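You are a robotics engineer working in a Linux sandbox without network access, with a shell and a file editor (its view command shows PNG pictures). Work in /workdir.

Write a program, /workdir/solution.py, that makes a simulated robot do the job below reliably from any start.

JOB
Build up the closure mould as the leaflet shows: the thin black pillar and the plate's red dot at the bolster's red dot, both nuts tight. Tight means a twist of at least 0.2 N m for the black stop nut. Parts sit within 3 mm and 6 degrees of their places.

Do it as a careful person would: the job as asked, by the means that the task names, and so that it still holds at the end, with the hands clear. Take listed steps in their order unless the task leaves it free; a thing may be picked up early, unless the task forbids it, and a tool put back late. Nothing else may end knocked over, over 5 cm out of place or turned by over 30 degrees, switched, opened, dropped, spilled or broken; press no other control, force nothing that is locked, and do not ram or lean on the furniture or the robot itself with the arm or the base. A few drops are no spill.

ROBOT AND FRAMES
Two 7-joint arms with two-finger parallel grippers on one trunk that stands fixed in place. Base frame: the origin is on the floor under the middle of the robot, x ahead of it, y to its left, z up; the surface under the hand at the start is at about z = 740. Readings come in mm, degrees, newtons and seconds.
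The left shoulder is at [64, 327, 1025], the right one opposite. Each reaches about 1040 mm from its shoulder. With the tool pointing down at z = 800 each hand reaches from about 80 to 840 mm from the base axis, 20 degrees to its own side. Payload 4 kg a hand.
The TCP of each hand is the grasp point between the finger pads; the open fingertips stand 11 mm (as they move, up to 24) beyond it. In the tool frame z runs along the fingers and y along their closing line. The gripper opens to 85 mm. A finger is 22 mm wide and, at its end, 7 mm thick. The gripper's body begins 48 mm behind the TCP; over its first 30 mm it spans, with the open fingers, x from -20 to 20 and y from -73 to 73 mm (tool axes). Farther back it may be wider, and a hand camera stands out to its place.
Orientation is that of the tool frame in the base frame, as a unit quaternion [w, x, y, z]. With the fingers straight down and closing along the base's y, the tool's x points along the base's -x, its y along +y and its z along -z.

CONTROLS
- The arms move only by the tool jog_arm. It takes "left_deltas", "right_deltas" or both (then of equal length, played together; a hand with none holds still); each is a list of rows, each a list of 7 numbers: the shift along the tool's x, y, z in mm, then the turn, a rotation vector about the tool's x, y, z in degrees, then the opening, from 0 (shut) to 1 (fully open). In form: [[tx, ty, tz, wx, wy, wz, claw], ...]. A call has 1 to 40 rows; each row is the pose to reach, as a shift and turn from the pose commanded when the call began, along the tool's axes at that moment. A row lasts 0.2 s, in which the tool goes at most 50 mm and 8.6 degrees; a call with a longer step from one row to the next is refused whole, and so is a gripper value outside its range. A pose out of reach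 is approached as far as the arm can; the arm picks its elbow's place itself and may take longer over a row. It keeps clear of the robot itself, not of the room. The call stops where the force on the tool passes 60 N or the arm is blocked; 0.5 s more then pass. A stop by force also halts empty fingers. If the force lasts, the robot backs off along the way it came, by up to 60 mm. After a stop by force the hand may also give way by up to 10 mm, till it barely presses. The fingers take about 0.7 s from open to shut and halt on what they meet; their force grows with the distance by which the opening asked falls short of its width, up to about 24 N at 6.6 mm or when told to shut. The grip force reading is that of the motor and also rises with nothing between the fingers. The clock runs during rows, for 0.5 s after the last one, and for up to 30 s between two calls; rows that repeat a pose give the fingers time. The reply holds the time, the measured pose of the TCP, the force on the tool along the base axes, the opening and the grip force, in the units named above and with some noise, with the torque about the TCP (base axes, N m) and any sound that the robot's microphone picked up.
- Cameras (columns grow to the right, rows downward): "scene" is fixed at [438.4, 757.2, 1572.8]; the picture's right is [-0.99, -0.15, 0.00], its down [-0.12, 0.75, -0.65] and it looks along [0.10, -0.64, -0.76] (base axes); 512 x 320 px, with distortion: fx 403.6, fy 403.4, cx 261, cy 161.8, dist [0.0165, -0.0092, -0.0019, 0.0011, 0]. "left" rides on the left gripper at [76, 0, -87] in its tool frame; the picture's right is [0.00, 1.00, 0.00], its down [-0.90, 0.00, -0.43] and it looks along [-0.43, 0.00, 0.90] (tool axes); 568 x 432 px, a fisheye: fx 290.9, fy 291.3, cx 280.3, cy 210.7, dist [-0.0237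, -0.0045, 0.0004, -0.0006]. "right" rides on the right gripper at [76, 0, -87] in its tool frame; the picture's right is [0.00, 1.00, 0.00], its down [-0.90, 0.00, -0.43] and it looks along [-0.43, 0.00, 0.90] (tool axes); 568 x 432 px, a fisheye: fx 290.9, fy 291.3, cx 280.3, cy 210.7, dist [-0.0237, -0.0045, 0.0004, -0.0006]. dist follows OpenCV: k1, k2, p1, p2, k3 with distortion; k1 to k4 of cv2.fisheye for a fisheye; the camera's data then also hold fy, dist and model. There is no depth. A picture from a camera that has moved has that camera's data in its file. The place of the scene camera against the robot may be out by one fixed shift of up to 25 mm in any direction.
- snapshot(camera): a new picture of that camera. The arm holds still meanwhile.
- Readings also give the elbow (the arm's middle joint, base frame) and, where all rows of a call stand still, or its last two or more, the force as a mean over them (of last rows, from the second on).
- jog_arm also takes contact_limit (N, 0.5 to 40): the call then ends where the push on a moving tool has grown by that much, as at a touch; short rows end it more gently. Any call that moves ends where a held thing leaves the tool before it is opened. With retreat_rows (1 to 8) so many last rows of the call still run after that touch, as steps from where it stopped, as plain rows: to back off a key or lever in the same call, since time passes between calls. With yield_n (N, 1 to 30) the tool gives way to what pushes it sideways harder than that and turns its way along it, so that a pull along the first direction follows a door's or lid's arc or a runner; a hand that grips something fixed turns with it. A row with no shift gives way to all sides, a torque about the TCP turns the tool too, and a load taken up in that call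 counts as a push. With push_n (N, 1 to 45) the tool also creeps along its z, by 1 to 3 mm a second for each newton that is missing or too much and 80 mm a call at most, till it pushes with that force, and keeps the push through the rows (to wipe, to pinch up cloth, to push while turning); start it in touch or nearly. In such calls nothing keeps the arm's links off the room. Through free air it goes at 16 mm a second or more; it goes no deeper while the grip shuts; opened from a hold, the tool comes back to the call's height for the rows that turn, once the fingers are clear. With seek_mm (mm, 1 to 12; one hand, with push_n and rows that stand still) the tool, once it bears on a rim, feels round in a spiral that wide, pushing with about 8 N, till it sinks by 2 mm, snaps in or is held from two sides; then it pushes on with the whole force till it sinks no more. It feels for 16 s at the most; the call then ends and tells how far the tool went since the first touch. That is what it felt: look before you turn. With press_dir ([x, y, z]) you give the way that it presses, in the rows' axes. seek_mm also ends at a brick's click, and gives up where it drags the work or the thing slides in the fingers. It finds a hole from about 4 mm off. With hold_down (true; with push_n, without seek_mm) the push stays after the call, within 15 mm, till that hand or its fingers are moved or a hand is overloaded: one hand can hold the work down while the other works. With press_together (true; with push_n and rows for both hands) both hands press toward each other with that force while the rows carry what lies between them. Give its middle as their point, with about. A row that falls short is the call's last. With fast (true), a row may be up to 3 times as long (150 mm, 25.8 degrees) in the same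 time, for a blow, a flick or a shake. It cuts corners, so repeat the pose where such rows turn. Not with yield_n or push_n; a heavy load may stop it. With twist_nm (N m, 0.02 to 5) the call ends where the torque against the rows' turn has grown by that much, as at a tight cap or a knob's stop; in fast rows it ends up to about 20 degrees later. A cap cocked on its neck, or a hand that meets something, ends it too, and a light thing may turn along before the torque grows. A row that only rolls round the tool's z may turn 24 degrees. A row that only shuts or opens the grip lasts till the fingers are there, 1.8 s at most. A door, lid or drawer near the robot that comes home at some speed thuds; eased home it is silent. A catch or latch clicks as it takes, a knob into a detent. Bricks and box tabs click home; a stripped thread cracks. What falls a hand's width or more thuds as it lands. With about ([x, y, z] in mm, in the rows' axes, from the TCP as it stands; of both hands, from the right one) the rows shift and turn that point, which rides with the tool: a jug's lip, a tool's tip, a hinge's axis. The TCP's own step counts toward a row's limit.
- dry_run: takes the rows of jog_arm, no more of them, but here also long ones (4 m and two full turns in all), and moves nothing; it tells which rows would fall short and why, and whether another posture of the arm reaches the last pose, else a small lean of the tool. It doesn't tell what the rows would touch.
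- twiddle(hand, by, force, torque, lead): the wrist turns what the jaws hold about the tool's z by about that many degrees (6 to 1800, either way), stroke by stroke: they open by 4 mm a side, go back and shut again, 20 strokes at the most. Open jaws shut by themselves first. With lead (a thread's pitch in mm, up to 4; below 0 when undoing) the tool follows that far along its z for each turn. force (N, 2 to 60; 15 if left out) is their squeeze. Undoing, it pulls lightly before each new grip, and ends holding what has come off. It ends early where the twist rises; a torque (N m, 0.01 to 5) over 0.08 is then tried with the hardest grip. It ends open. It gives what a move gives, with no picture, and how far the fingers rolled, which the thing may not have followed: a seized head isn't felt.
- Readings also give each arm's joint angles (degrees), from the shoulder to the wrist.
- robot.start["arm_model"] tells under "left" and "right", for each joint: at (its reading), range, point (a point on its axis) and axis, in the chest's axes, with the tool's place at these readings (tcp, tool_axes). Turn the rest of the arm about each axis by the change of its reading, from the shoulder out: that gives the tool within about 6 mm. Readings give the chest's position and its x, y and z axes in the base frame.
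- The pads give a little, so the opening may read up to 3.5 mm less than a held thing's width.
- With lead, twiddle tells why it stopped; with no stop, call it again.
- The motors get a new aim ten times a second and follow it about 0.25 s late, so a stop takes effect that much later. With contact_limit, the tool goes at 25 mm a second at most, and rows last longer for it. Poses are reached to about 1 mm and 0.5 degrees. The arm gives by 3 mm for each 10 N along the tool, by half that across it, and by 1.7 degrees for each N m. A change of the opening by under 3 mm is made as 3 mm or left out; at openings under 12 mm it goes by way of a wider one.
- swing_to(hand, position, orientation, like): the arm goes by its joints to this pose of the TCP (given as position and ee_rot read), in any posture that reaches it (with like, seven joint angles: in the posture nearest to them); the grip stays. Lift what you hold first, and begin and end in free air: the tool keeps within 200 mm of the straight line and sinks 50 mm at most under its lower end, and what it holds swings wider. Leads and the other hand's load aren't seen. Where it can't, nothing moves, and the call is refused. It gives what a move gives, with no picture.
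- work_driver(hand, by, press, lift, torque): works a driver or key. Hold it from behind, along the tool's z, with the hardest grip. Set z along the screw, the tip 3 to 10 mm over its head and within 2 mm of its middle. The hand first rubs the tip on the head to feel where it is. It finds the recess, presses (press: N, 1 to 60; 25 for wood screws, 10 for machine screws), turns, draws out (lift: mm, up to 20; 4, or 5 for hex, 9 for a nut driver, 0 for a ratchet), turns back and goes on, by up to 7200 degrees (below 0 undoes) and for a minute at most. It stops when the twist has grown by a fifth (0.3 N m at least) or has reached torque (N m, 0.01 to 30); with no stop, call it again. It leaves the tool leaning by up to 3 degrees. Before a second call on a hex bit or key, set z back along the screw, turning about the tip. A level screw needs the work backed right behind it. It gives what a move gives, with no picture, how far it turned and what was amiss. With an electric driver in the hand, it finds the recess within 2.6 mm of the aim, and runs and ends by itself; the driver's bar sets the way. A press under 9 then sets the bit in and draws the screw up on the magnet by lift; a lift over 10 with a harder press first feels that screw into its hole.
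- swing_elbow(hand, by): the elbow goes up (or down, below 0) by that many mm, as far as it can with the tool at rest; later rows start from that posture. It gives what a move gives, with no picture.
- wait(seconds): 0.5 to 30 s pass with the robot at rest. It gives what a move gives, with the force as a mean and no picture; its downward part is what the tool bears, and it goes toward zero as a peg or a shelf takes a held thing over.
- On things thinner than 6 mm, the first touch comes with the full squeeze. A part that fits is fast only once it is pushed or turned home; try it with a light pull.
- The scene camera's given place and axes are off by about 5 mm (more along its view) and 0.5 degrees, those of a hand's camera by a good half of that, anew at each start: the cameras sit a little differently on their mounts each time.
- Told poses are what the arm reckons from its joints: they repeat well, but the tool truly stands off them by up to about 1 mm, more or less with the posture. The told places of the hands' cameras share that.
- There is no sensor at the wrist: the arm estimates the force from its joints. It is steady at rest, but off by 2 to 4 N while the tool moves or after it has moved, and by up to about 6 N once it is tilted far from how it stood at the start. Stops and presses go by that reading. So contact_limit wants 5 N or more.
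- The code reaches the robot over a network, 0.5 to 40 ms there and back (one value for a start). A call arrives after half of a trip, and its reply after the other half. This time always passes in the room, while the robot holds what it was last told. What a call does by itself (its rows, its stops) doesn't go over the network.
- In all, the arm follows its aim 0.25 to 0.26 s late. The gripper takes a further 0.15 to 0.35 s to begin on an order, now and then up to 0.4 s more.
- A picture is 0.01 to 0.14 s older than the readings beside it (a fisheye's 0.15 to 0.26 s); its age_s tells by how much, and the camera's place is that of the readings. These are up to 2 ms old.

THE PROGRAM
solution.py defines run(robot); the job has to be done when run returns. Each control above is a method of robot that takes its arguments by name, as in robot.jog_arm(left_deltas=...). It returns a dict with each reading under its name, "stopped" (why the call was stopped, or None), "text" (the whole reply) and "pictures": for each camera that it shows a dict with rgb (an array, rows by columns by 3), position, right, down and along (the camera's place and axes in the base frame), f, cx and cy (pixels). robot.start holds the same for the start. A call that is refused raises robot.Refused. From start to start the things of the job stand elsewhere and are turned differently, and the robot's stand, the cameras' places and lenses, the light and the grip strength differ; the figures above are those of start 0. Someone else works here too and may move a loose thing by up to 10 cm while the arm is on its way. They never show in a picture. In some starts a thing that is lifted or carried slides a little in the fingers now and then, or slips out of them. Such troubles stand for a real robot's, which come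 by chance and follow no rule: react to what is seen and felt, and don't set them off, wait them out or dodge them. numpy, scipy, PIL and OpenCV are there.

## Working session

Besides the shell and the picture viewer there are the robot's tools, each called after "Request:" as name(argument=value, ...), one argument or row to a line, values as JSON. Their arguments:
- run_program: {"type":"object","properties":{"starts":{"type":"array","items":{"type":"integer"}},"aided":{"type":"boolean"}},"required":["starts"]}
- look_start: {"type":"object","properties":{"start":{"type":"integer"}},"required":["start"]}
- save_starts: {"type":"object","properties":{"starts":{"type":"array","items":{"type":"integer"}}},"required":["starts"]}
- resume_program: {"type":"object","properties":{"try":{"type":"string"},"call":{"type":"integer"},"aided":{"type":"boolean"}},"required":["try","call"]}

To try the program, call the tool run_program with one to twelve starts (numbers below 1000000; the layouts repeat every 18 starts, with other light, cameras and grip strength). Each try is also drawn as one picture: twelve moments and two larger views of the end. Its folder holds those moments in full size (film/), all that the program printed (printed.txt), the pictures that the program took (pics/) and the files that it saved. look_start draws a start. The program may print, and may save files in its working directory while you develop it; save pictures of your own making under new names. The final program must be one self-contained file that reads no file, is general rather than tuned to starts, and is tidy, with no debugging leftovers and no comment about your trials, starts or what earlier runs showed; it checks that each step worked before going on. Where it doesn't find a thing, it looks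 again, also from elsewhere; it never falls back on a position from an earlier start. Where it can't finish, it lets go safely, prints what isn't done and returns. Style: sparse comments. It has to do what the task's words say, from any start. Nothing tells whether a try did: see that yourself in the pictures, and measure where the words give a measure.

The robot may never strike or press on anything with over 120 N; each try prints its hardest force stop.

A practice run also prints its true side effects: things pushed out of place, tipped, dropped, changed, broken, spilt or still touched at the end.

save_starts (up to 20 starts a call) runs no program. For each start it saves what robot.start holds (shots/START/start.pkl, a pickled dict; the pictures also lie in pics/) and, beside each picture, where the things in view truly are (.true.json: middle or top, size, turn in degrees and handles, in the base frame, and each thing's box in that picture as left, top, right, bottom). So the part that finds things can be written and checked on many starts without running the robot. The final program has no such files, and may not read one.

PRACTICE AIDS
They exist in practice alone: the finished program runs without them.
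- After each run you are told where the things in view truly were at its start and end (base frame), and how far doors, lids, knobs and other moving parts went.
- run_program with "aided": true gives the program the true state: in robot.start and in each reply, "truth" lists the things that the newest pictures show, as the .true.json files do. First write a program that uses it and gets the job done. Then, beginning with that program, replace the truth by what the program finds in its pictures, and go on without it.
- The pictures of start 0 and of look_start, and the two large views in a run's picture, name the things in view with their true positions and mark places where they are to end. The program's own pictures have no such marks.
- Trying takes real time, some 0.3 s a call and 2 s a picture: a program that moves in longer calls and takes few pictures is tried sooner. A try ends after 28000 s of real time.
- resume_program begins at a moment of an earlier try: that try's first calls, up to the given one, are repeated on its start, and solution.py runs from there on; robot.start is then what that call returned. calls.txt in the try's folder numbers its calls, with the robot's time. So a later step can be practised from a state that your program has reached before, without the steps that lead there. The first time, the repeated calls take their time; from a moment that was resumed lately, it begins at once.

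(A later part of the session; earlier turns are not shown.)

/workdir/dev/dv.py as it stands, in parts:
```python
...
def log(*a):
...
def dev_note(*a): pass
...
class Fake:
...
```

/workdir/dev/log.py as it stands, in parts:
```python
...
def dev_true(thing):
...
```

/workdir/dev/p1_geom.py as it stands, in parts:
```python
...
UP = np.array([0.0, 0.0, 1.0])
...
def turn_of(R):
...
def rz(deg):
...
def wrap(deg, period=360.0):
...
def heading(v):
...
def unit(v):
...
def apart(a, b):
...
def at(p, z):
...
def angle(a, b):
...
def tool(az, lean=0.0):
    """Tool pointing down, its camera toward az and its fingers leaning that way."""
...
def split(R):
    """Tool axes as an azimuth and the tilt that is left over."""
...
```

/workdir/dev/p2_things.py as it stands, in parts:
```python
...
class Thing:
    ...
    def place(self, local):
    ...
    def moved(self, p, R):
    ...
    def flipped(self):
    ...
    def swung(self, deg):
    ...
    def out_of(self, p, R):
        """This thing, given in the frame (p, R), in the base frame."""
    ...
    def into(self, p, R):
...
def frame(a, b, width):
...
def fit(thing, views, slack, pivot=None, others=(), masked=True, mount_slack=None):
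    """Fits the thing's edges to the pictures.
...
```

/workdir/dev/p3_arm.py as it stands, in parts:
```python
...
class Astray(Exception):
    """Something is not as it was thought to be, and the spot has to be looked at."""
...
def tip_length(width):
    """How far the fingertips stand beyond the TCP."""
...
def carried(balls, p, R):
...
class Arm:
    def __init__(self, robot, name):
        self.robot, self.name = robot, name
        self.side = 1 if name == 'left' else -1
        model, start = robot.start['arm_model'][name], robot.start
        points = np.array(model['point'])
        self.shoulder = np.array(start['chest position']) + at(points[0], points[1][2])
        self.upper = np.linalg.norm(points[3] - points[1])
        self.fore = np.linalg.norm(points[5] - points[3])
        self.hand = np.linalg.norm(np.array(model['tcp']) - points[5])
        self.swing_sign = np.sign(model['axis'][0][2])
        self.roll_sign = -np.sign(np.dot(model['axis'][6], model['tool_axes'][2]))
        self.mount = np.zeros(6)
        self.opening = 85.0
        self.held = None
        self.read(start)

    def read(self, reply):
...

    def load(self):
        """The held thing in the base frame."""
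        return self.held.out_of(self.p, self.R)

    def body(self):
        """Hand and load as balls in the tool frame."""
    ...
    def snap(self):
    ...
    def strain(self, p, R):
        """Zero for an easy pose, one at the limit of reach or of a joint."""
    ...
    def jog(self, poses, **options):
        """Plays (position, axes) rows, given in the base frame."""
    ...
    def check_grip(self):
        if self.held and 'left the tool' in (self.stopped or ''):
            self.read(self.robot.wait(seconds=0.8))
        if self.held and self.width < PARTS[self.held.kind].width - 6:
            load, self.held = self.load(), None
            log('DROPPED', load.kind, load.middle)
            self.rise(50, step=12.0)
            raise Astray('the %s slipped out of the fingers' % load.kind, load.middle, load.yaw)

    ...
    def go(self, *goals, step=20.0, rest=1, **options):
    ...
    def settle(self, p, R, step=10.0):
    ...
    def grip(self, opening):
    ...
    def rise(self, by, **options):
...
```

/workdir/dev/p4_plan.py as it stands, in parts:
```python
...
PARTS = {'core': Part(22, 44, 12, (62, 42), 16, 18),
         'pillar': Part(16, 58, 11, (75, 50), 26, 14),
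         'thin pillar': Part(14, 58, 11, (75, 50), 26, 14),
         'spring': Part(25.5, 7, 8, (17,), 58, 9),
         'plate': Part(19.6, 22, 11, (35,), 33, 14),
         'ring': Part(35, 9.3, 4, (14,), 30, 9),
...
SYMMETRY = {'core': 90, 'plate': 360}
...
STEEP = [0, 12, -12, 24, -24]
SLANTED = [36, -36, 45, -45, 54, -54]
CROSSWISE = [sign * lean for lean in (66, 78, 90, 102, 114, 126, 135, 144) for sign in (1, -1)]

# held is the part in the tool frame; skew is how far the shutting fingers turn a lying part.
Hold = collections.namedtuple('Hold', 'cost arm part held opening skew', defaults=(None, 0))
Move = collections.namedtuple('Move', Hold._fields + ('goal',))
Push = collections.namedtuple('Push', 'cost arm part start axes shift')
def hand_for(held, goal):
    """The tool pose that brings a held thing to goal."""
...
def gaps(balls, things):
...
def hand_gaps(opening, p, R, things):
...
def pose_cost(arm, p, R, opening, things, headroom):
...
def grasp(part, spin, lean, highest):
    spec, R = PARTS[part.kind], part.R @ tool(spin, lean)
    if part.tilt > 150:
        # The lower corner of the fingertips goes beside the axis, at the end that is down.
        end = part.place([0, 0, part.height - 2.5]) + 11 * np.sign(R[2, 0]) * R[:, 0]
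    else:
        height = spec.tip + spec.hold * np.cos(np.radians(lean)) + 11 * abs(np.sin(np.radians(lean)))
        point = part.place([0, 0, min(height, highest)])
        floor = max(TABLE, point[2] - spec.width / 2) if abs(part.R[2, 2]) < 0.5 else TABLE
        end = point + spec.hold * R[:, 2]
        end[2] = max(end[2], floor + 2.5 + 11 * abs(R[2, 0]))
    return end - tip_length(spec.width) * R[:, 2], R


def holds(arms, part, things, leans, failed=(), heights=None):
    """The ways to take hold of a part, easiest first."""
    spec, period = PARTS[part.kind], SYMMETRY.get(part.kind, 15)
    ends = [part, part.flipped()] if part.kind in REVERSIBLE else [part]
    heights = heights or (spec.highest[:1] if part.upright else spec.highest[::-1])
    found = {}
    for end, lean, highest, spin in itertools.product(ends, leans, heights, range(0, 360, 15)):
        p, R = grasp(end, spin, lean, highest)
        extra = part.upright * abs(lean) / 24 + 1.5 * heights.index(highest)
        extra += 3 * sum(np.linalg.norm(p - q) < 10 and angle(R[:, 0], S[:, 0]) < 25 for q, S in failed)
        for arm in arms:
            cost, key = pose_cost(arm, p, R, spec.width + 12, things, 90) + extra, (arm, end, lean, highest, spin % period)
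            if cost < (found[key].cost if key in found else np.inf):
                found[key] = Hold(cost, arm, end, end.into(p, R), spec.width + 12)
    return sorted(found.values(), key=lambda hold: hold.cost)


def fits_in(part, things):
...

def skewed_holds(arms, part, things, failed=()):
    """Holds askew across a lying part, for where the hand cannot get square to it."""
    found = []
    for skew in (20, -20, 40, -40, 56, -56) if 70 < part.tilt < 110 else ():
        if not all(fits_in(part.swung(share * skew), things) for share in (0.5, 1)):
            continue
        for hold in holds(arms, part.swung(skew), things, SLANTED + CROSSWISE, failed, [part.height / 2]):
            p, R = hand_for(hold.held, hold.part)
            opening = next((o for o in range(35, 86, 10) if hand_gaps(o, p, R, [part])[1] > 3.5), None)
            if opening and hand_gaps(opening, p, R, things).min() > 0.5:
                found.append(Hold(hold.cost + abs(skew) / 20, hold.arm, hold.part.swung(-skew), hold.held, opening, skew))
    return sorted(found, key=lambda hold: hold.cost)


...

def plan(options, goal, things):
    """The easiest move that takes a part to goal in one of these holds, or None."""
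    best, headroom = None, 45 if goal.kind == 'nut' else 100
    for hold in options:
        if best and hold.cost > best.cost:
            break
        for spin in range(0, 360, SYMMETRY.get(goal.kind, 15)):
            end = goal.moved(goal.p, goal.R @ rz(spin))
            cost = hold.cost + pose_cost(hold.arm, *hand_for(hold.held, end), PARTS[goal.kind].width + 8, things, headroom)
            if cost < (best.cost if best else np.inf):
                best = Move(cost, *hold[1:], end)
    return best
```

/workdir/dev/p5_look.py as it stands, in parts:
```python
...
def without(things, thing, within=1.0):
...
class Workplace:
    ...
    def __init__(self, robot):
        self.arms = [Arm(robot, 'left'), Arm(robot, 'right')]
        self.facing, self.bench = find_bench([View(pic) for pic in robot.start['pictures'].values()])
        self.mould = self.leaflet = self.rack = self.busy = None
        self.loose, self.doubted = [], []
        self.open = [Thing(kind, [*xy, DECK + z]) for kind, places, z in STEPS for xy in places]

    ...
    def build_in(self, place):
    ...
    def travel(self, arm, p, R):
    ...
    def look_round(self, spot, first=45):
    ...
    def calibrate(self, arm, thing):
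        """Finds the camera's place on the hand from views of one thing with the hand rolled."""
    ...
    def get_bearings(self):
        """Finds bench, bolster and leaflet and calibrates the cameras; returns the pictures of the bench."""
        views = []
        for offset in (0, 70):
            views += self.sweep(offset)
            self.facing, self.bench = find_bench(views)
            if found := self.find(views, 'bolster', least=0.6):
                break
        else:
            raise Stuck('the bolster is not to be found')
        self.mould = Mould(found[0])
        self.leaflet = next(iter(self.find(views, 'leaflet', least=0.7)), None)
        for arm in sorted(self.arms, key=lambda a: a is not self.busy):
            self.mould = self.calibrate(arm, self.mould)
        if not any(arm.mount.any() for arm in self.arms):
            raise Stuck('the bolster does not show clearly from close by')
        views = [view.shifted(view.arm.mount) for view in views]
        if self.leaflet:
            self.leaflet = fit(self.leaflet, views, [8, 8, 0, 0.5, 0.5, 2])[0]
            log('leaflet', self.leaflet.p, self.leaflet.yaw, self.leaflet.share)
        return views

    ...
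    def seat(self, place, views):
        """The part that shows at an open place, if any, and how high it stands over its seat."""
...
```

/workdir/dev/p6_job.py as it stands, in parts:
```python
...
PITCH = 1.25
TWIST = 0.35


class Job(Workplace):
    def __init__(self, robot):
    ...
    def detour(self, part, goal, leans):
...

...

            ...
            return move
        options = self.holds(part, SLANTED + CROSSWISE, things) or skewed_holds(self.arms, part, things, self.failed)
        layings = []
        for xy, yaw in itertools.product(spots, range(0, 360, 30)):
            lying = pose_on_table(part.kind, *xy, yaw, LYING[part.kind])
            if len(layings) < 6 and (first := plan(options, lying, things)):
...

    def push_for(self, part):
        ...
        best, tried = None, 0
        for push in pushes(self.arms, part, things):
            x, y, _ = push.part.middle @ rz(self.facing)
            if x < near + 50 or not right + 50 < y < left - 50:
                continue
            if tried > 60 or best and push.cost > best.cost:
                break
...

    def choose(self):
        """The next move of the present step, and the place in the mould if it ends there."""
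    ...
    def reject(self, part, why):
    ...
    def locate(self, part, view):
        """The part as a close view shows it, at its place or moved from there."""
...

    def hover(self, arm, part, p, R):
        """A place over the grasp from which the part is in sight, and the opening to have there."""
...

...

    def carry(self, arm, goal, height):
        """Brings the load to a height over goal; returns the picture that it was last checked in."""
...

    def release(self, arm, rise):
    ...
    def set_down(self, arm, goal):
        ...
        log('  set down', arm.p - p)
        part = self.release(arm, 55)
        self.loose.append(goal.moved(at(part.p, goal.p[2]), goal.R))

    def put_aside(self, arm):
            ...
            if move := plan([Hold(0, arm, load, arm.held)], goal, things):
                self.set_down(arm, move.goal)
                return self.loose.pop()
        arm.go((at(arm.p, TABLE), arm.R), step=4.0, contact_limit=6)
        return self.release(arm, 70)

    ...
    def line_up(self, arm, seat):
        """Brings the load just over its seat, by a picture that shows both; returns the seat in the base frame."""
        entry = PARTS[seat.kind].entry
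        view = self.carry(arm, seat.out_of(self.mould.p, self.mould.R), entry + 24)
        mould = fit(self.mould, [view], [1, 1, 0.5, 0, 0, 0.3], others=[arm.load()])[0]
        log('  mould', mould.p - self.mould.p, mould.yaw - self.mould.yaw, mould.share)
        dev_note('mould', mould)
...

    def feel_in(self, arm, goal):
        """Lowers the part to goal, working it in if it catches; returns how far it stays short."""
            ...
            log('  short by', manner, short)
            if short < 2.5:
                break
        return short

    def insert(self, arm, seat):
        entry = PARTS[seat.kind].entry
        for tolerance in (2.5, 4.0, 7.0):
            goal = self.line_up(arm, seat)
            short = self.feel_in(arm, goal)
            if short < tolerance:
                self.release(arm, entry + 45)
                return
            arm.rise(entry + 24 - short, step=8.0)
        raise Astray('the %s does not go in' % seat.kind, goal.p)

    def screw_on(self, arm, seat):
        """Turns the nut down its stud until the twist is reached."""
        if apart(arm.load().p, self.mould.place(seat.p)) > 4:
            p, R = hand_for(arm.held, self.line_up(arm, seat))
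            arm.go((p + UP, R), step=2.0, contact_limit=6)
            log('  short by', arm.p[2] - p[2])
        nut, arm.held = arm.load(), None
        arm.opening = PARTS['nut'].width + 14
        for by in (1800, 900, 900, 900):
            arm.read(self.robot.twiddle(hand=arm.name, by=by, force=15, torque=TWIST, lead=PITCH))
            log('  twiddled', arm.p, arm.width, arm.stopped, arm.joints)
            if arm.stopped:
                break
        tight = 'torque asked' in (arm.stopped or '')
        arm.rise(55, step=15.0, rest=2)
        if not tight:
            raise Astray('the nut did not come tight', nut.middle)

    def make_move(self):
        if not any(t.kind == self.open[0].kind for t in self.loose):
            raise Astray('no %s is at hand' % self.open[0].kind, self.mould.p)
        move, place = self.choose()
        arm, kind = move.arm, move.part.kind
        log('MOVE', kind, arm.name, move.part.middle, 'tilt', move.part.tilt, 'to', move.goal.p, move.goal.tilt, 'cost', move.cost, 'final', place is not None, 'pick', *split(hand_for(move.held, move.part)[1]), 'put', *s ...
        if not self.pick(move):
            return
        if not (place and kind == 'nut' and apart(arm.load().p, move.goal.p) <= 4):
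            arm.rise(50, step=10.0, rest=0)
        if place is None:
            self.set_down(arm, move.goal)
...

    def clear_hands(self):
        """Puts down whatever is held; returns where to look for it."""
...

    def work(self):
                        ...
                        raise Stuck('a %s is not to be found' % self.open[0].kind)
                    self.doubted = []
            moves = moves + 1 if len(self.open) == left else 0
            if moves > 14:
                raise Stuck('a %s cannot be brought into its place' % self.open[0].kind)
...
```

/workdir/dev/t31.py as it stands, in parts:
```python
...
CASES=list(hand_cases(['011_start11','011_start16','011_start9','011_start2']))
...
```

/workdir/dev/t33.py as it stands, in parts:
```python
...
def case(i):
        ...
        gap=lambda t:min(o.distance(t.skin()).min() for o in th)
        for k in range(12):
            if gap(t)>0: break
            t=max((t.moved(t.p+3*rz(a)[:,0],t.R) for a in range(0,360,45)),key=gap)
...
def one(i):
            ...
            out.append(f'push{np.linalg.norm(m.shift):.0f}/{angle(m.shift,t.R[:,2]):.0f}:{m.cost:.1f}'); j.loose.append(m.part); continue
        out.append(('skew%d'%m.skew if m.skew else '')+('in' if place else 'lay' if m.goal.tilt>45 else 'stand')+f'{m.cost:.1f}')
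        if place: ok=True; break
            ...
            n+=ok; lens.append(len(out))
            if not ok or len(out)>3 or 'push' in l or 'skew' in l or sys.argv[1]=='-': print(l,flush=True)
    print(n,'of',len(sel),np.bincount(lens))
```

View /workdir/v/a.png

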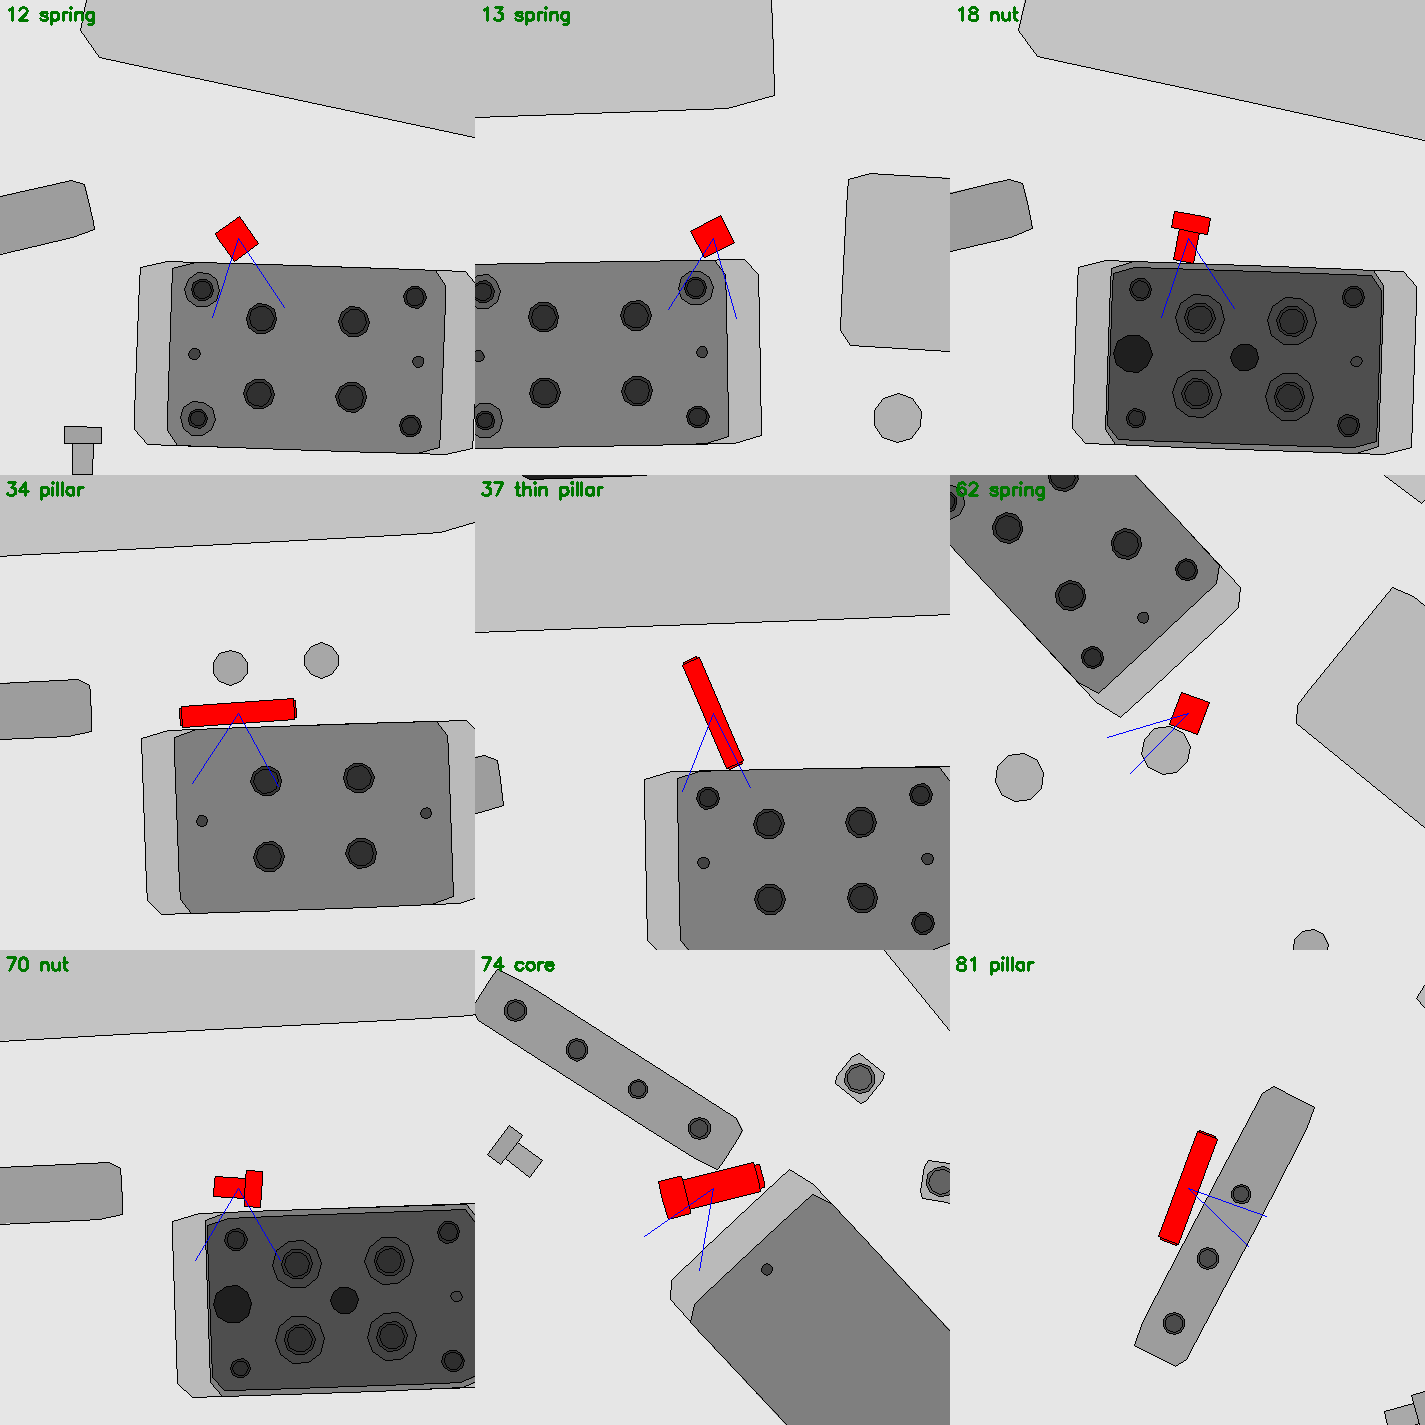

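```bash
cd /workdir/dev; python - <<'E'
s=open('p4_plan.py').read()
a=s.index('def skewed_holds('); b=s.index('def plan(')
s=s[:a]+'''def awkward_holds(arms, part, things, failed=()):
    """Holds on a lying part off its middle, askew or by its ends, for where the plain ones have no room."""
    found, spare = [], part.height / 2 - 8
    for skew, off in itertools.product((0, 20, -20, 40, -40, 56, -56, 75, -75, 90), {0, 8, -8, spare, -spare}):
        swing = skew if abs(skew) < 60 else skew - 90 * np.sign(skew)
        if abs(off) > 8 and skew or not all(fits_in(part.swung(share * swing), things) for share in (0.5, 1)):
            continue
        for hold in holds(arms, part.swung(skew), things, SLANTED + CROSSWISE, failed, [part.height / 2 + off]):
            p, R = hand_for(hold.held, hold.part)
            opening = next((o for o in range(25, 86, 6) if hand_gaps(o, p, R, [part])[1] > 3.5), None)
            if opening and hand_gaps(opening, p, R, things).min() > 0.5:
                cost = hold.cost + abs(swing) / 20 + abs(skew) / 60 + abs(off) / 8
                found.append(Hold(cost, hold.arm, part, part.swung(swing).into(p, R), opening, swing))
    return sorted(found, key=lambda hold: hold.cost)[:12]


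def pushes(arms, part, things):
    """The ways to push a part along with the side of the shut fingers, easiest first."""
    skin, found = part.skin(), []
    for az, aside in itertools.product(heading(part.R[:, 2]) + np.arange(0, 360, 15), (0, 7, -7, 14, -14)):
        way, across, _ = rz(az).T
        behind = skin[abs((skin - part.middle) @ across - aside) < 14]
        back = ((part.middle - behind) @ way).max() + 19
        foot = at(part.middle + aside * across - back * way, behind[:, 2].min() + 2.5)
        extra = abs(aside) / 7 + 2 * np.linalg.norm(np.cross(part.R[:, 2], way)) * (abs(part.R[2, 2]) < 0.5)
        hands = [(arm, tool(az + side, lean)) for arm in arms for side in (90, -90) for lean in STEEP + SLANTED]
        hands = [(0, arm, foot + 11 * abs(R[2, 0]) * UP - tip_length(0) * R[:, 2], R) for arm, R in hands]
        for length in range(0, 131, 13):
            end = part.moved(part.p + max(length - 6, 0) * way, part.R)
            if not hands or not fits_in(end, things):
                break
            hands = [(max(cost, pose_cost(arm, p + length * way, R, 0, things, 80)), arm, p, R) for cost, arm, p, R in hands]
            hands = sorted((hand for hand in hands if hand[0] < np.inf), key=lambda hand: hand[0])[:6]
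            if hands and length > 30:
                cost, arm, p, R = hands[0]
                found.append(Push(cost + extra + length / 40, arm, end, p, R, length * way))
    return sorted(found, key=lambda push: push.cost)


'''+s[b:]
s=s.replace('''# held is the part in the tool frame; skew is how far the shutting fingers turn a lying part.
Hold = collections.namedtuple('Hold', 'cost arm part held opening skew', defaults=(None, 0))''','''# held is the part in the tool frame. Awkward holds have a swing, by which the shutting fingers turn the part.
Hold = collections.namedtuple('Hold', 'cost arm part held opening swing', defaults=(None, None))''')
s=s.replace('''        p, R = grasp(end, spin, lean, highest)
        extra =''','''        if abs(end.R[2] @ rz(spin)[:, 1]) > 0.14:
            continue
        p, R = grasp(end, spin, lean, highest)
        extra =''')
s=s.replace('''        point = part.place([0, 0, min(height, highest)])''','''        point = part.place([0, 0, min(height, highest) if part.upright else highest])''')
open('p4_plan.py','w').write(s)
s=open('p6_job.py').read()
s=s.replace('''        options = self.holds(part, SLANTED + CROSSWISE, things) or skewed_holds(self.arms, part, things, self.failed)
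''','''        options = self.holds(part, SLANTED + CROSSWISE, things)
        if not options and 70 < part.tilt < 110:
            options = awkward_holds(self.arms, part, things, self.failed)
''')
open('p6_job.py','w').write(s)
E
sed -i "s/'skew%d'%m.skew if m.skew else ''/'skew%d'%m.swing if m.swing is not None else ''/" t33.py
export OMP_NUM_THREADS=1 OPENBLAS_NUM_THREADS=1; time python t33.py - 12 13 18 34 37 62 70 74 81 2 50 51
```

```text
12 w0 spring t90 (726,117) far699 gap1 skew56lay9.4 stand4.4 in1.2 5s
13 w2 spring t90 (772,-120) far742 gap2 STUCK 8s
18 w0 nut t90 (725,108) far701 gap1 STUCK 3s
34 w11 pillar t90 (614,-22) far634 gap1 skew0lay5.5 stand3.5 in0.0 4s
37 w2 thin pillar t90 (795,41) far790 gap1 STUCK 6s
62 w3 spring t90 (340,-596) far386 gap1 skew0lay5.5 stand4.3 in0.2 5s
70 w11 nut t90 (620,0) far650 gap2 skew0lay4.4 stand3.4 in0.0 3s
74 w3 core t93 (583,-416) far530 gap2 skew0lay3.4 stand4.0 in0.0 2s
81 w9 pillar t90 (441,723) far547 gap3 skew0lay3.9 stand3.6 in0.0 3s
2 w3 core t93 (640,-298) far581 gap0 skew15lay3.8 stand3.4 in0.2 3s
50 w3 core t93 (584,-531) far561 gap0 skew0lay3.3 stand3.6 in0.1 3s
51 w9 core t93 (525,665) far573 gap0 skew0lay2.6 stand3.5 in0.0 3s
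9 of 12 [0 3 0 9]
real	0m29.755s
user	0m55.711s
sys	0m0.156s
```

```bash
cd /workdir/dev; python - <<'E'
s=open('t33.py').read()
s=s.replace('''        for k in range(12):
            if gap(t)>0: break''','''        want=rng.uniform(0,25)*(gap(t)<0)
        for k in range(20):
            if gap(t)>want: break''')
s=s.replace("if not ok or len(out)>3 or 'push' in l or 'skew' in l or","if not ok or len(out)>3 or 'push' in l or")
open('t33.py','w').write(s)
E
export OMP_NUM_THREADS=1 OPENBLAS_NUM_THREADS=1; time python t33.py 96 384
```

```text
123 w9 core t93 (731,429) far678 gap1 STUCK 14s
205 w2 spring t90 (1141,-184) far1090 gap71 STUCK 10s
229 w2 thin pillar t90 (789,35) far786 gap16 STUCK 6s
286 w11 ring t180 (634,-122) far611 gap10 push78/90:4.9 lay4.4 stand3.6 in1.2 28s
312 w0 core t93 (1064,111) far1028 gap1 STUCK 15s
325 w2 thin pillar t90 (1042,293) far983 gap8 STUCK 4s
367 w2 pillar t90 (807,-24) far807 gap10 STUCK 6s
282 of 288 [  0  21 120 146   1]
real	7m24.273s
user	14m40.327s
sys	0m1.345s
```

```bash
cd /workdir/dev; python - <<'E'
s=open('p6_job.py').read()
def sub(a,b):
    global s
    assert s.count(a)==1,(s.count(a),a)
    s=s.replace(a,b)
def between(a,b,new):
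    global s
    i=s.index(a); k=s.index(b,i); s=s[:i]+new+s[k:]
sub('''TWIST = 0.35
''','''TWIST = 0.35
SLIDE = 6.3
LIFTING_REACH = {'plate': 865, 'core': 890}
''')
between('    def hover(','    def carry(','''    def hover(self, move, p, R):
        """A place over the grasp from which the part is in sight, and the opening to have there."""
        top, things = move.part.skin()[:, 2].max(), self.things()
        options = []
        for opening, z in itertools.product((min(move.opening + 18, 85), move.opening), np.arange(75, 140, 5) + top):
            q = at(p - 0.5 * (z - p[2]) * R[:, 2], z)
            merit = min(hand_gaps(opening, q, R, things).min(), 22) - 50 * max(move.arm.strain(q, R) - 1, 0)
            options.append((merit, q, opening))
        return max(options, key=lambda o: o[0])[1:]

    def pick(self, move):
        """Looks at the part from close by and takes hold of it; False if the move has to be planned anew."""
        arm, part, swing = move.arm, move.part, move.swing or 0
        if not arm.mount.any():
            self.calibrate(arm, part)
        p, R = hand_for(move.held, part.swung(swing))
        above, arm.opening = self.hover(move, p, R)
        self.travel(arm, above, R)
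        seen = self.locate(part, arm.snap())
        dev_note('seen', seen)
        if seen.tilt < 4:
            seen = seen.moved(seen.middle - seen.height / 2 * UP, rz(seen.yaw))
        self.loose = without(self.loose, part) + [seen]
        if apart(seen.middle, part.middle) > 12 or np.linalg.norm(turn_of(part.R.T @ seen.R)) > 15:
            return False
        p, R = hand_for(move.held, seen.swung(swing))
        wider = min(move.opening + 8, 85)
        arm.opening = wider if hand_gaps(wider, p, R, self.things(seen))[1:].min(initial=99) > 6 else move.opening
        arm.settle(at(p, above[2] - 30), R)
        reached = arm.go((p, R), step=5.0, contact_limit=9)
        if reached:
            arm.grip(0.0)
        if reached and (abs(arm.width - PARTS[part.kind].width + 0.5) < 3.3 if move.swing is None else arm.width > 10):
            held = move.held.out_of(p, R).into(arm.p, arm.R)
            arm.take(held.moved(held.p - held.middle * [0, 1, 0], held.R))
            self.loose = without(self.loose, seen)
            return True
        overturned = seen.kind == 'ring' and seen.upright and abs(arm.width - 29.7) < 2
        if reached:
            arm.grip(move.opening)
        arm.go((at(arm.p, above[2]), R))
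        if overturned:
            self.loose[-1] = seen.flipped()
            return False
        self.failed.append((p, R))
        self.reject(seen, 'the fingers did not close on the %s' if reached else 'the way down to the %s is not free')

    def lift(self, arm):
        """Lifts the load; what is too heavy for the stretched arm is first drawn nearer along the bench."""
        (p, R), things = arm.aim, self.things()
        excess = apart(p, arm.shoulder) - LIFTING_REACH.get(arm.held.kind, np.inf)
        if excess > 0:
            ends = [p + excess * (1 + abs(a) / 130) * rz(heading(arm.shoulder - p) + a)[:, 0] for a in (0, 20, -20, 40, -40)]
            end = max(ends, key=lambda q: min(gaps(carried(arm.body(), q, R), things)[1:].min(), 10))
            arm.go((end, R), step=5.0, contact_limit=15)
        arm.rise(50, step=10.0, rest=0)

    def shove(self, push):
        arm = push.arm
        arm.opening = 0.0
        self.travel(arm, push.start + 80 * UP, push.axes)
        if arm.go((push.start, push.axes), step=5.0, contact_limit=7):
            arm.go((push.start + push.shift, push.axes), step=5.0, contact_limit=12)
            arm.go((arm.p - 4 * unit(push.shift), push.axes))
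        else:
            self.failed.append((push.start, push.axes))
        arm.rise(80, step=12.0)
        self.loose = without(self.loose, push.part.moved(push.part.p - push.shift, push.part.R), 10)
        raise Astray('the %s had to be pushed clear' % push.part.kind, push.part.middle, push.part.yaw)

    def inspect_load(self, arm, view):
        """Measures how the part sits in the fingers; True if it has slid."""
        load, half, tip = arm.load(), arm.width / 2 + 7.5, tip_length(arm.width)
        fingers = [Thing('finger', [0, y, tip - 60]).out_of(arm.p, arm.R) for y in (-half, half)]
        axes = np.column_stack([unit(np.cross(arm.R[:, 1], load.R[:, 2])), arm.R[:, 1], load.R[:, 2]])
        pivot = arm.p + (tip - PARTS[load.kind].hold) * arm.R[:, 2], axes
        spin = 4 * (load.kind in SYMMETRY)
        # One picture tells little along the line of sight, so the freer guesses have to fit much better.
        guesses = [(0.0, load, [0.6, 0.4, 0.5, 0.3, 0.3, spin]),
                   (0.13, load.moved(load.p - 4.5 * UP, load.R), [0.3, 0.4, 2, 0.3, 0.3, spin]),
                   (0.33, load, [1, 0.4, 4, 0.3, 7, spin])]
        fits = [(fit(guess, [view], slack, pivot, fingers, masked=False)[0], doubt) for doubt, guess, slack in guesses]
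        seen = max(fits, key=lambda f: f[0].share - f[1])[0]
        slid = np.linalg.norm(seen.p - load.p) > 2.5 or angle(seen.R[:, 2], load.R[:, 2]) > 3
        log('  in hand', load.kind, *[x for t, _ in fits for x in (np.round((t.middle - load.middle) @ axes, 1), np.round(turn_of(t.R @ load.R.T) @ axes, 1)[1:], t.share, '*' * (t is seen))], 'SLID' * bool(slid), 'true err', dev_true(seen))
        dev_note('hand', load, seen)
        if seen.share < 0.3:
            return False
        arm.held = seen.into(arm.p, arm.R)
        return slid

''')
sub('''        part = self.release(arm, 55)
        self.loose.append(goal.moved(at(part.p, goal.p[2]), goal.R))
''','''        return goal.moved(at(self.release(arm, 55).p, goal.p[2]), goal.R)
''')
sub('''                self.set_down(arm, move.goal)
                return self.loose.pop()
''','''                return self.set_down(arm, move.goal)
''')
sub('''        entry = PARTS[seat.kind].entry
        view = self.carry(arm, seat.out_of(self.mould.p, self.mould.R), entry + 24)
        mould = fit(self.mould, [view], [1, 1, 0.5, 0, 0, 0.3], others=[arm.load()])[0]
''','''        entry, mould = PARTS[seat.kind].entry, self.sightings.get(arm, self.mould)
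        view = self.carry(arm, seat.out_of(mould.p, mould.R), entry + 24)
        mould = fit(mould, [view], [1, 1, 0.5, 0, 0, 0.3], others=[arm.load()])[0]
''')
sub('''            if short < 2.5:
                break
        return short
''','''            if short < (2.5 if manner == 'straight' else SLIDE):
                break
        return short
''')
between('    def insert(','    def clear_hands(','''    def insert(self, arm, seat):
        entry = PARTS[seat.kind].entry
        for _ in range(2):
            goal = self.line_up(arm, seat)
            short = self.feel_in(arm, goal)
            if short < SLIDE:
                self.release(arm, entry + 45)
                return
            arm.rise(entry + 24 - short, step=8.0)
        raise Astray('the %s does not go in' % seat.kind, goal.p)

    def catches(self, arm):
        """Gives the nut a first turn on its stud; a light pull shows whether the thread has caught."""
        p, R = arm.aim
        arm.jog([(p, R @ rz(a)) for a in range(8, int(min(137, 165 + arm.roll_sign * arm.joints[6])), 8)], push_n=5, twist_nm=0.5)
        low = arm.p[2]
        log('  stroke', arm.p - p, arm.force, arm.stopped)
        arm.rise(7.5, step=1.5, rest=2)
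        log('  pull', arm.p[2] - low, arm.force)
        return arm.p[2] < low + 1.5

    def screw_on(self, arm, seat):
        """Starts the nut on its stud and turns it down until the twist is reached."""
        stud = self.mould.place(seat.p)
        for k in range(7):
            if k or apart(arm.load().p, stud) > 4:
                p, R = hand_for(arm.held, self.line_up(arm, seat))
                arm.go((p + UP + 1.6 * (k > 1) * rz(144 * k)[:, 0], R), step=2.0, contact_limit=6)
                log('  short by', arm.p[2] - p[2])
            R = arm.aim[1]
            if self.catches(arm):
                break
        else:
            raise Astray('the nut does not catch its thread', stud)
        nut, arm.held = arm.load(), None
        arm.rise(-4.5)
        arm.grip(PARTS['nut'].width + 14)
        arm.settle(at(nut.p, arm.p[2]), R)
        for by in (1800, 900, 900):
            arm.read(self.robot.twiddle(hand=arm.name, by=by, force=15, torque=TWIST, lead=PITCH))
            log('  twiddled', arm.p, arm.width, arm.stopped, arm.joints)
            if arm.stopped:
                break
        tight = 'torque asked' in (arm.stopped or '')
        arm.rise(55, step=15.0, rest=2)
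        if not tight:
            raise Astray('the nut did not come tight', stud)

    def make_move(self):
        kind = self.open[0].kind
        if not any(t.kind == kind for t in self.loose):
            raise Astray('no %s is at hand' % kind, self.mould.p)
        move, place = self.choose()
        arm = move.arm
        if isinstance(move, Push):
            log('MOVE push', kind, arm.name, move.part.middle, move.shift, move.cost)
            self.shove(move)
        log('MOVE', kind, arm.name, move.part.middle, 'tilt', move.part.tilt, 'to', move.goal.p, move.goal.tilt, 'cost', move.cost, 'final', place is not None, 'swing', move.swing, 'pick', *split(hand_for(move.held, move.part.swung(move.swing or 0))[1]), 'put', *split(hand_for(move.held, move.goal)[1]))
        if not self.pick(move):
            return
        if not (place and kind == 'nut' and apart(arm.load().p, move.goal.p) <= 4):
            self.lift(arm)
        if place is None:
            part = self.set_down(arm, move.goal)
            if move.swing is not None:
                raise Astray('the %s was held awkwardly' % kind, part.middle)
            self.loose.append(part)
            return
        (self.screw_on if kind == 'nut' else self.insert)(arm, move.goal.into(self.mould.p, self.mould.R))
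        high = self.seat(place, [arm.snap()])[1]
        if high > 4 and self.seat(place, self.look_round(move.goal.p))[1] > 3:
            raise Astray('the %s does not show in its place' % kind, move.goal.p)
        self.build_in(place)

''')
sub('''                    self.doubted = []
''','''                    self.doubted, moves = [], moves + 5
''')
sub("if moves > 14:","if moves > 16:")
sub('''        for push in pushes(self.arms, part, things):
            x, y, _ = push.part.middle @ rz(self.facing)
            if x < near + 50 or not right + 50 < y < left - 50:
                continue
''','''        for push in pushes(self.arms, part, things):
            x, y, _ = push.part.middle @ rz(self.facing)
            if x < near + 50 or not right + 50 < y < left - 50 or any(apart(push.start, p) < 10 for p, _ in self.failed):
                continue
''')
open('p6_job.py','w').write(s)

s=open('p3_arm.py').read()
sub('''        self.held = None
        self.read(start)''','''        self.held, self.gripped = None, 0.0
        self.read(start)''')
sub('''    def load(self):''','''    def take(self, held):
        self.held, self.gripped = held, min(self.width, PARTS[held.kind].width)

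    def load(self):''')
sub("self.width < PARTS[self.held.kind].width - 6:","self.width < self.gripped - 6:")
open('p3_arm.py','w').write(s)

s=open('p5_look.py').read()
sub('''        self.loose, self.doubted = [], []
''','''        self.loose, self.doubted, self.sightings = [], [], {}
''')
sub('''            self.mould = self.calibrate(arm, self.mould)
        if not any(arm.mount.any() for arm in self.arms):''','''            self.mould = self.calibrate(arm, self.mould)
            if arm.mount.any():
                self.sightings[arm] = self.mould
        if not self.sightings:''')
open('p5_look.py','w').write(s)
E
cat > t35.py <<'E'
from t31 import *
import io, contextlib
def one(i):
    r,name,c,load,seen,t,axes=CASES[i]
    v=r.view(c)
    arm=SimpleNamespace(p=v.tcp,R=v.toolR,width=v.width,load=lambda:load)
    slid=Job.inspect_load(None,arm,v)
    if not hasattr(arm,'held'): return f'{name[4:]} {c} {load.kind} unseen'
    f=arm.held.out_of(arm.p,arm.R)
    out=f'{name[4:]} {c} {load.kind:6.6}'
    d=t and (np.array(t['centre'])-load.middle)@axes
    if t: out+=f" T {np.round(d,1)} t{t['tilt']}/{load.tilt:.0f}"
    out+=f" | {np.round((f.middle-load.middle)@axes,1)} {np.round(turn_of(f.R@load.R.T)@axes,1)} {f.share:.2f} {slid}"
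    return out if slid or (t and abs(d[2])>3) or abs((turn_of(f.R@load.R.T)@axes)[2])>1.5 else ''
if __name__=='__main__':
    import multiprocessing as mp
    with mp.Pool(2) as p:
        for l in p.imap(one,range(len(CASES))):
            if l: print(l)
E
export OMP_NUM_THREADS=1 OPENBLAS_NUM_THREADS=1; python t35.py; python - <<'E'
from dv import *
j=Job(Fake(0))
for a in j.arms: print(a.name,a.roll_sign,a.swing_sign)
E
grep -E '^\[(42[5-7]|43[12]) ' ../runs/011_start11/log.txt | grep mv | cut -c1-200
```

```text
start11 77 core   T [-0.3  0.  -0.6] t0/0 | [0.4 0.3 0.3] [-0.1  0.1  2.6] 0.69 False
start11 91 core   T [ 1.  -0.3 -2.5] t0/0 | [ 0.2  0.1 -0.2] [-0.  -0.   1.7] 0.73 False
start11 144 core   T [ 0.8 -0.1 -0.2] t1/0 | [2.1 1.  2.2] [-0.2  0.6 -1.7] 0.98 True
start11 215 thin p T [-3.3 -0.2  3.7] t1/0 | [ 0.   0.2 -0. ] [-0. -0. -0.] 0.64 False
start11 264 spring unseen
start16 72 core   T [-0.6  1.   0.6] t0/0 | [ 0.6 -0.2  0.4] [ 0.1  0.1 -1.7] 0.67 False
start16 113 core   T [ 0.6 -0.2 -4.8] t1/0 | [ 0.3 -0.   0.1] [-0.  -0.  -0.2] 0.76 False
start16 122 core   T [ 2.4  0.5 -4.5] t6/0 | [-2.1  0.5 -0.4] [-0.2  0.2 -0.7] 0.78 False
start16 131 core   T [ 4.4 -0.3 -0.8] t9/0 | [-1.9 -0.7  2.6] [0.2 1.3 0.8] 0.76 True
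start16 141 core   T [ 7.6 -0.5  1.1] t20/0 | [ 5.8 -0.2  2.8] [  0.  -13.9   2.5] 0.71 True
start16 143 core   T [ 1.8  0.  -2.4] t6/0 | [0.2 0.3 0.1] [-0.  -0.  -2.3] 0.73 False
start16 224 thin p T [-4.6 -0.4  3.3] t1/0 | [ 0.5 -0.2  0.3] [ 0.  0. -0.] 0.57 False
start16 325 spring T [-1.6  0.1 -5.2] t2/0 | [ 0.2  0.1 -6.1] [-0.1 -0.1  0. ] 0.72 True
start16 423 ring   T [-1.1  0.2 -3.8] t0/0 | [ 0.  -0.1 -3.5] [-0.  -0.1 -0. ] 0.71 True
start16 493 nut    | [ 0.6 -0.1 -1.7] [0.  6.4 0. ] 0.85 True
start9 38 core   T [-0.2  0.3 -0. ] t0/0 | [0.4 0.9 0.7] [-0.   0.3 -2.5] 0.66 False
start9 51 core   T [-1.3 -0.2  0.3] t1/0 | [0.2 0.8 0.1] [-0.1  0.1 -2.4] 0.49 False
start9 153 thin pillar unseen
start9 228 plate  | [-1.6  1.1 -1.1] [ 0.3 12.6  1.2] 0.46 True
start9 252 plate  | [ 0.2  0.4 -4.9] [ 0.1 -0.2 -1.1] 0.53 True
start9 412 nut    | [ 0.2  0.  -5.7] [ 0.1 -0.   0. ] 0.49 True
start2 116 core   T [ 0.  -0.8 -0.4] t0/0 | [0.2 0.3 0.1] [ 0.2 -0.1 -3.7] 0.60 False
left -1.0 -1.0
right 1.0 1.0
[425 917s]     mv l 7 {'contact_limit': 6} to [536.6  -0.7 871.8] err [-0.1 -0.4  5.7] [-0.1  0.1 -0.1] F [ 1.  -0.2  2.2] w 28.1 q [ 45  46  20  71 -16  66   6] stopped in row 6 (left hand): the forc
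[426 921s]     mv l 17 {'push_n': 5} to [536.5  -1.1 877.5] err [ 4.3  1.3 -1.6] [-0.1 -0.8  0. ] F [ 6.9 -1.1  4.4] w 28.1 q [ 26  46 -16  71  14  64 122] 
[427 923s]     mv l 8 {'contact_limit': 12} to [540.8   0.2 881.9] err [ 0.  0. -6.] [-0. -0. -0.] F [ 9.2 -2.9 -4.6] w 28.1 q [ 26  46 -16  71  14  64 122] 
[431 930s]     mv l 7 {'contact_limit': 6} to [537.6  -0.7 871.8] err [2.1 0.9 4.5] [-0.2  0.2  0.1] F [1.1 0.5 0.8] w 28.1 q [ 42  46  16  71 -13  65   4] stopped in row 7 (left hand): the force on t
[432 935s]     mv l 17 {'push_n': 5} to [539.7   0.2 876.3] err [ 1.5 -0.3 -0.5] [ 0.2 -0.3  0.3] F [2.3 0.5 4.1] w 28.1 q [ 25  47 -20  70  16  65 121] 
```

```bash
cd /workdir/dev; cat > t36.py <<'E'
from t31 import *
for r,name,c,load,seen,t,axes in CASES:
    if load.kind!='core' or not t or load.tilt>5: continue
    v=r.view(c); p,R,w=v.tcp,v.toolR,v.width
    half=w/2+7.5; tip=tip_length(w)
    fingers=[Thing('finger',[0,y,tip-60]).out_of(p,R) for y in (-half,half)]
    pivot=p+(tip-PARTS[load.kind].hold)*R[:,2],axes
    out=[wrap(load.yaw-t['yaw'],90)]
    for s in (1,2,4):
        f=fit(load,[v],[.6,.4,.5,.3,.3,s],pivot,fingers,masked=False)[0]; out.append(wrap(f.yaw-t['yaw'],90))
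    print(name,c,np.round(out,1),round(angle(R[:,2],-UP)), round(wrap(heading(R[:,0])-t['yaw'],90)))
E
python t36.py
```

```text
011_start11 61 [-0.8 -1.2 -1.6 -2. ] 0 -31
011_start11 77 [0.2 0.5 1.8 2.8] 0 30
011_start11 91 [-1.2 -0.8 -0.3  0.4] 12 -31
011_start11 144 [ 0.  -0.3 -0.7 -1.1] 45 0
011_start11 157 [-0.6 -0.3 -0.   0.1] 0 29
011_start16 44 [-0.1  0.3  0.6  0.9] 0 -30
011_start16 58 [-1.1 -1.1 -1.1 -1.3] 0 14
011_start16 72 [ 1.   0.6  0.2 -0.7] 12 1
011_start16 111 [ 0.7  0.6  0.2 -0.4] 24 -29
011_start16 113 [1.9 1.8 1.7 1.6] 25 -29
011_start16 122 [-0.  -0.1 -0.3 -0.7] 25 -31
011_start16 131 [-2.1 -1.7 -0.8  3.5] 24 -33
011_start16 141 [-5.1 -4.9 -4.3 -2.6] 23 -36
011_start16 143 [-1.9 -2.  -2.6 -4.2] 36 -35
011_start16 165 [-0.2 -0.1  0.1  0.2] 0 15
011_start16 167 [-0.3 -0.5 -0.5 -0.7] 0 15
011_start9 38 [ 1.9  1.5  0.3 -0.6] 0 -13
011_start9 51 [-1.3 -1.6 -2.6 -3.7] 0 -16
011_start9 64 [-1.  -1.  -0.6 -1. ] 0 44
011_start9 77 [-0.1 -0.2 -0.3 -0.7] 12 30
011_start2 44 [-0.4 -0.3 -0.2 -0.1] 12 -30
011_start2 116 [4.8 4.8 3.5 1.2] 12 -40
011_start2 130 [-0.5 -0.3  0.   0.2] 24 -15
```

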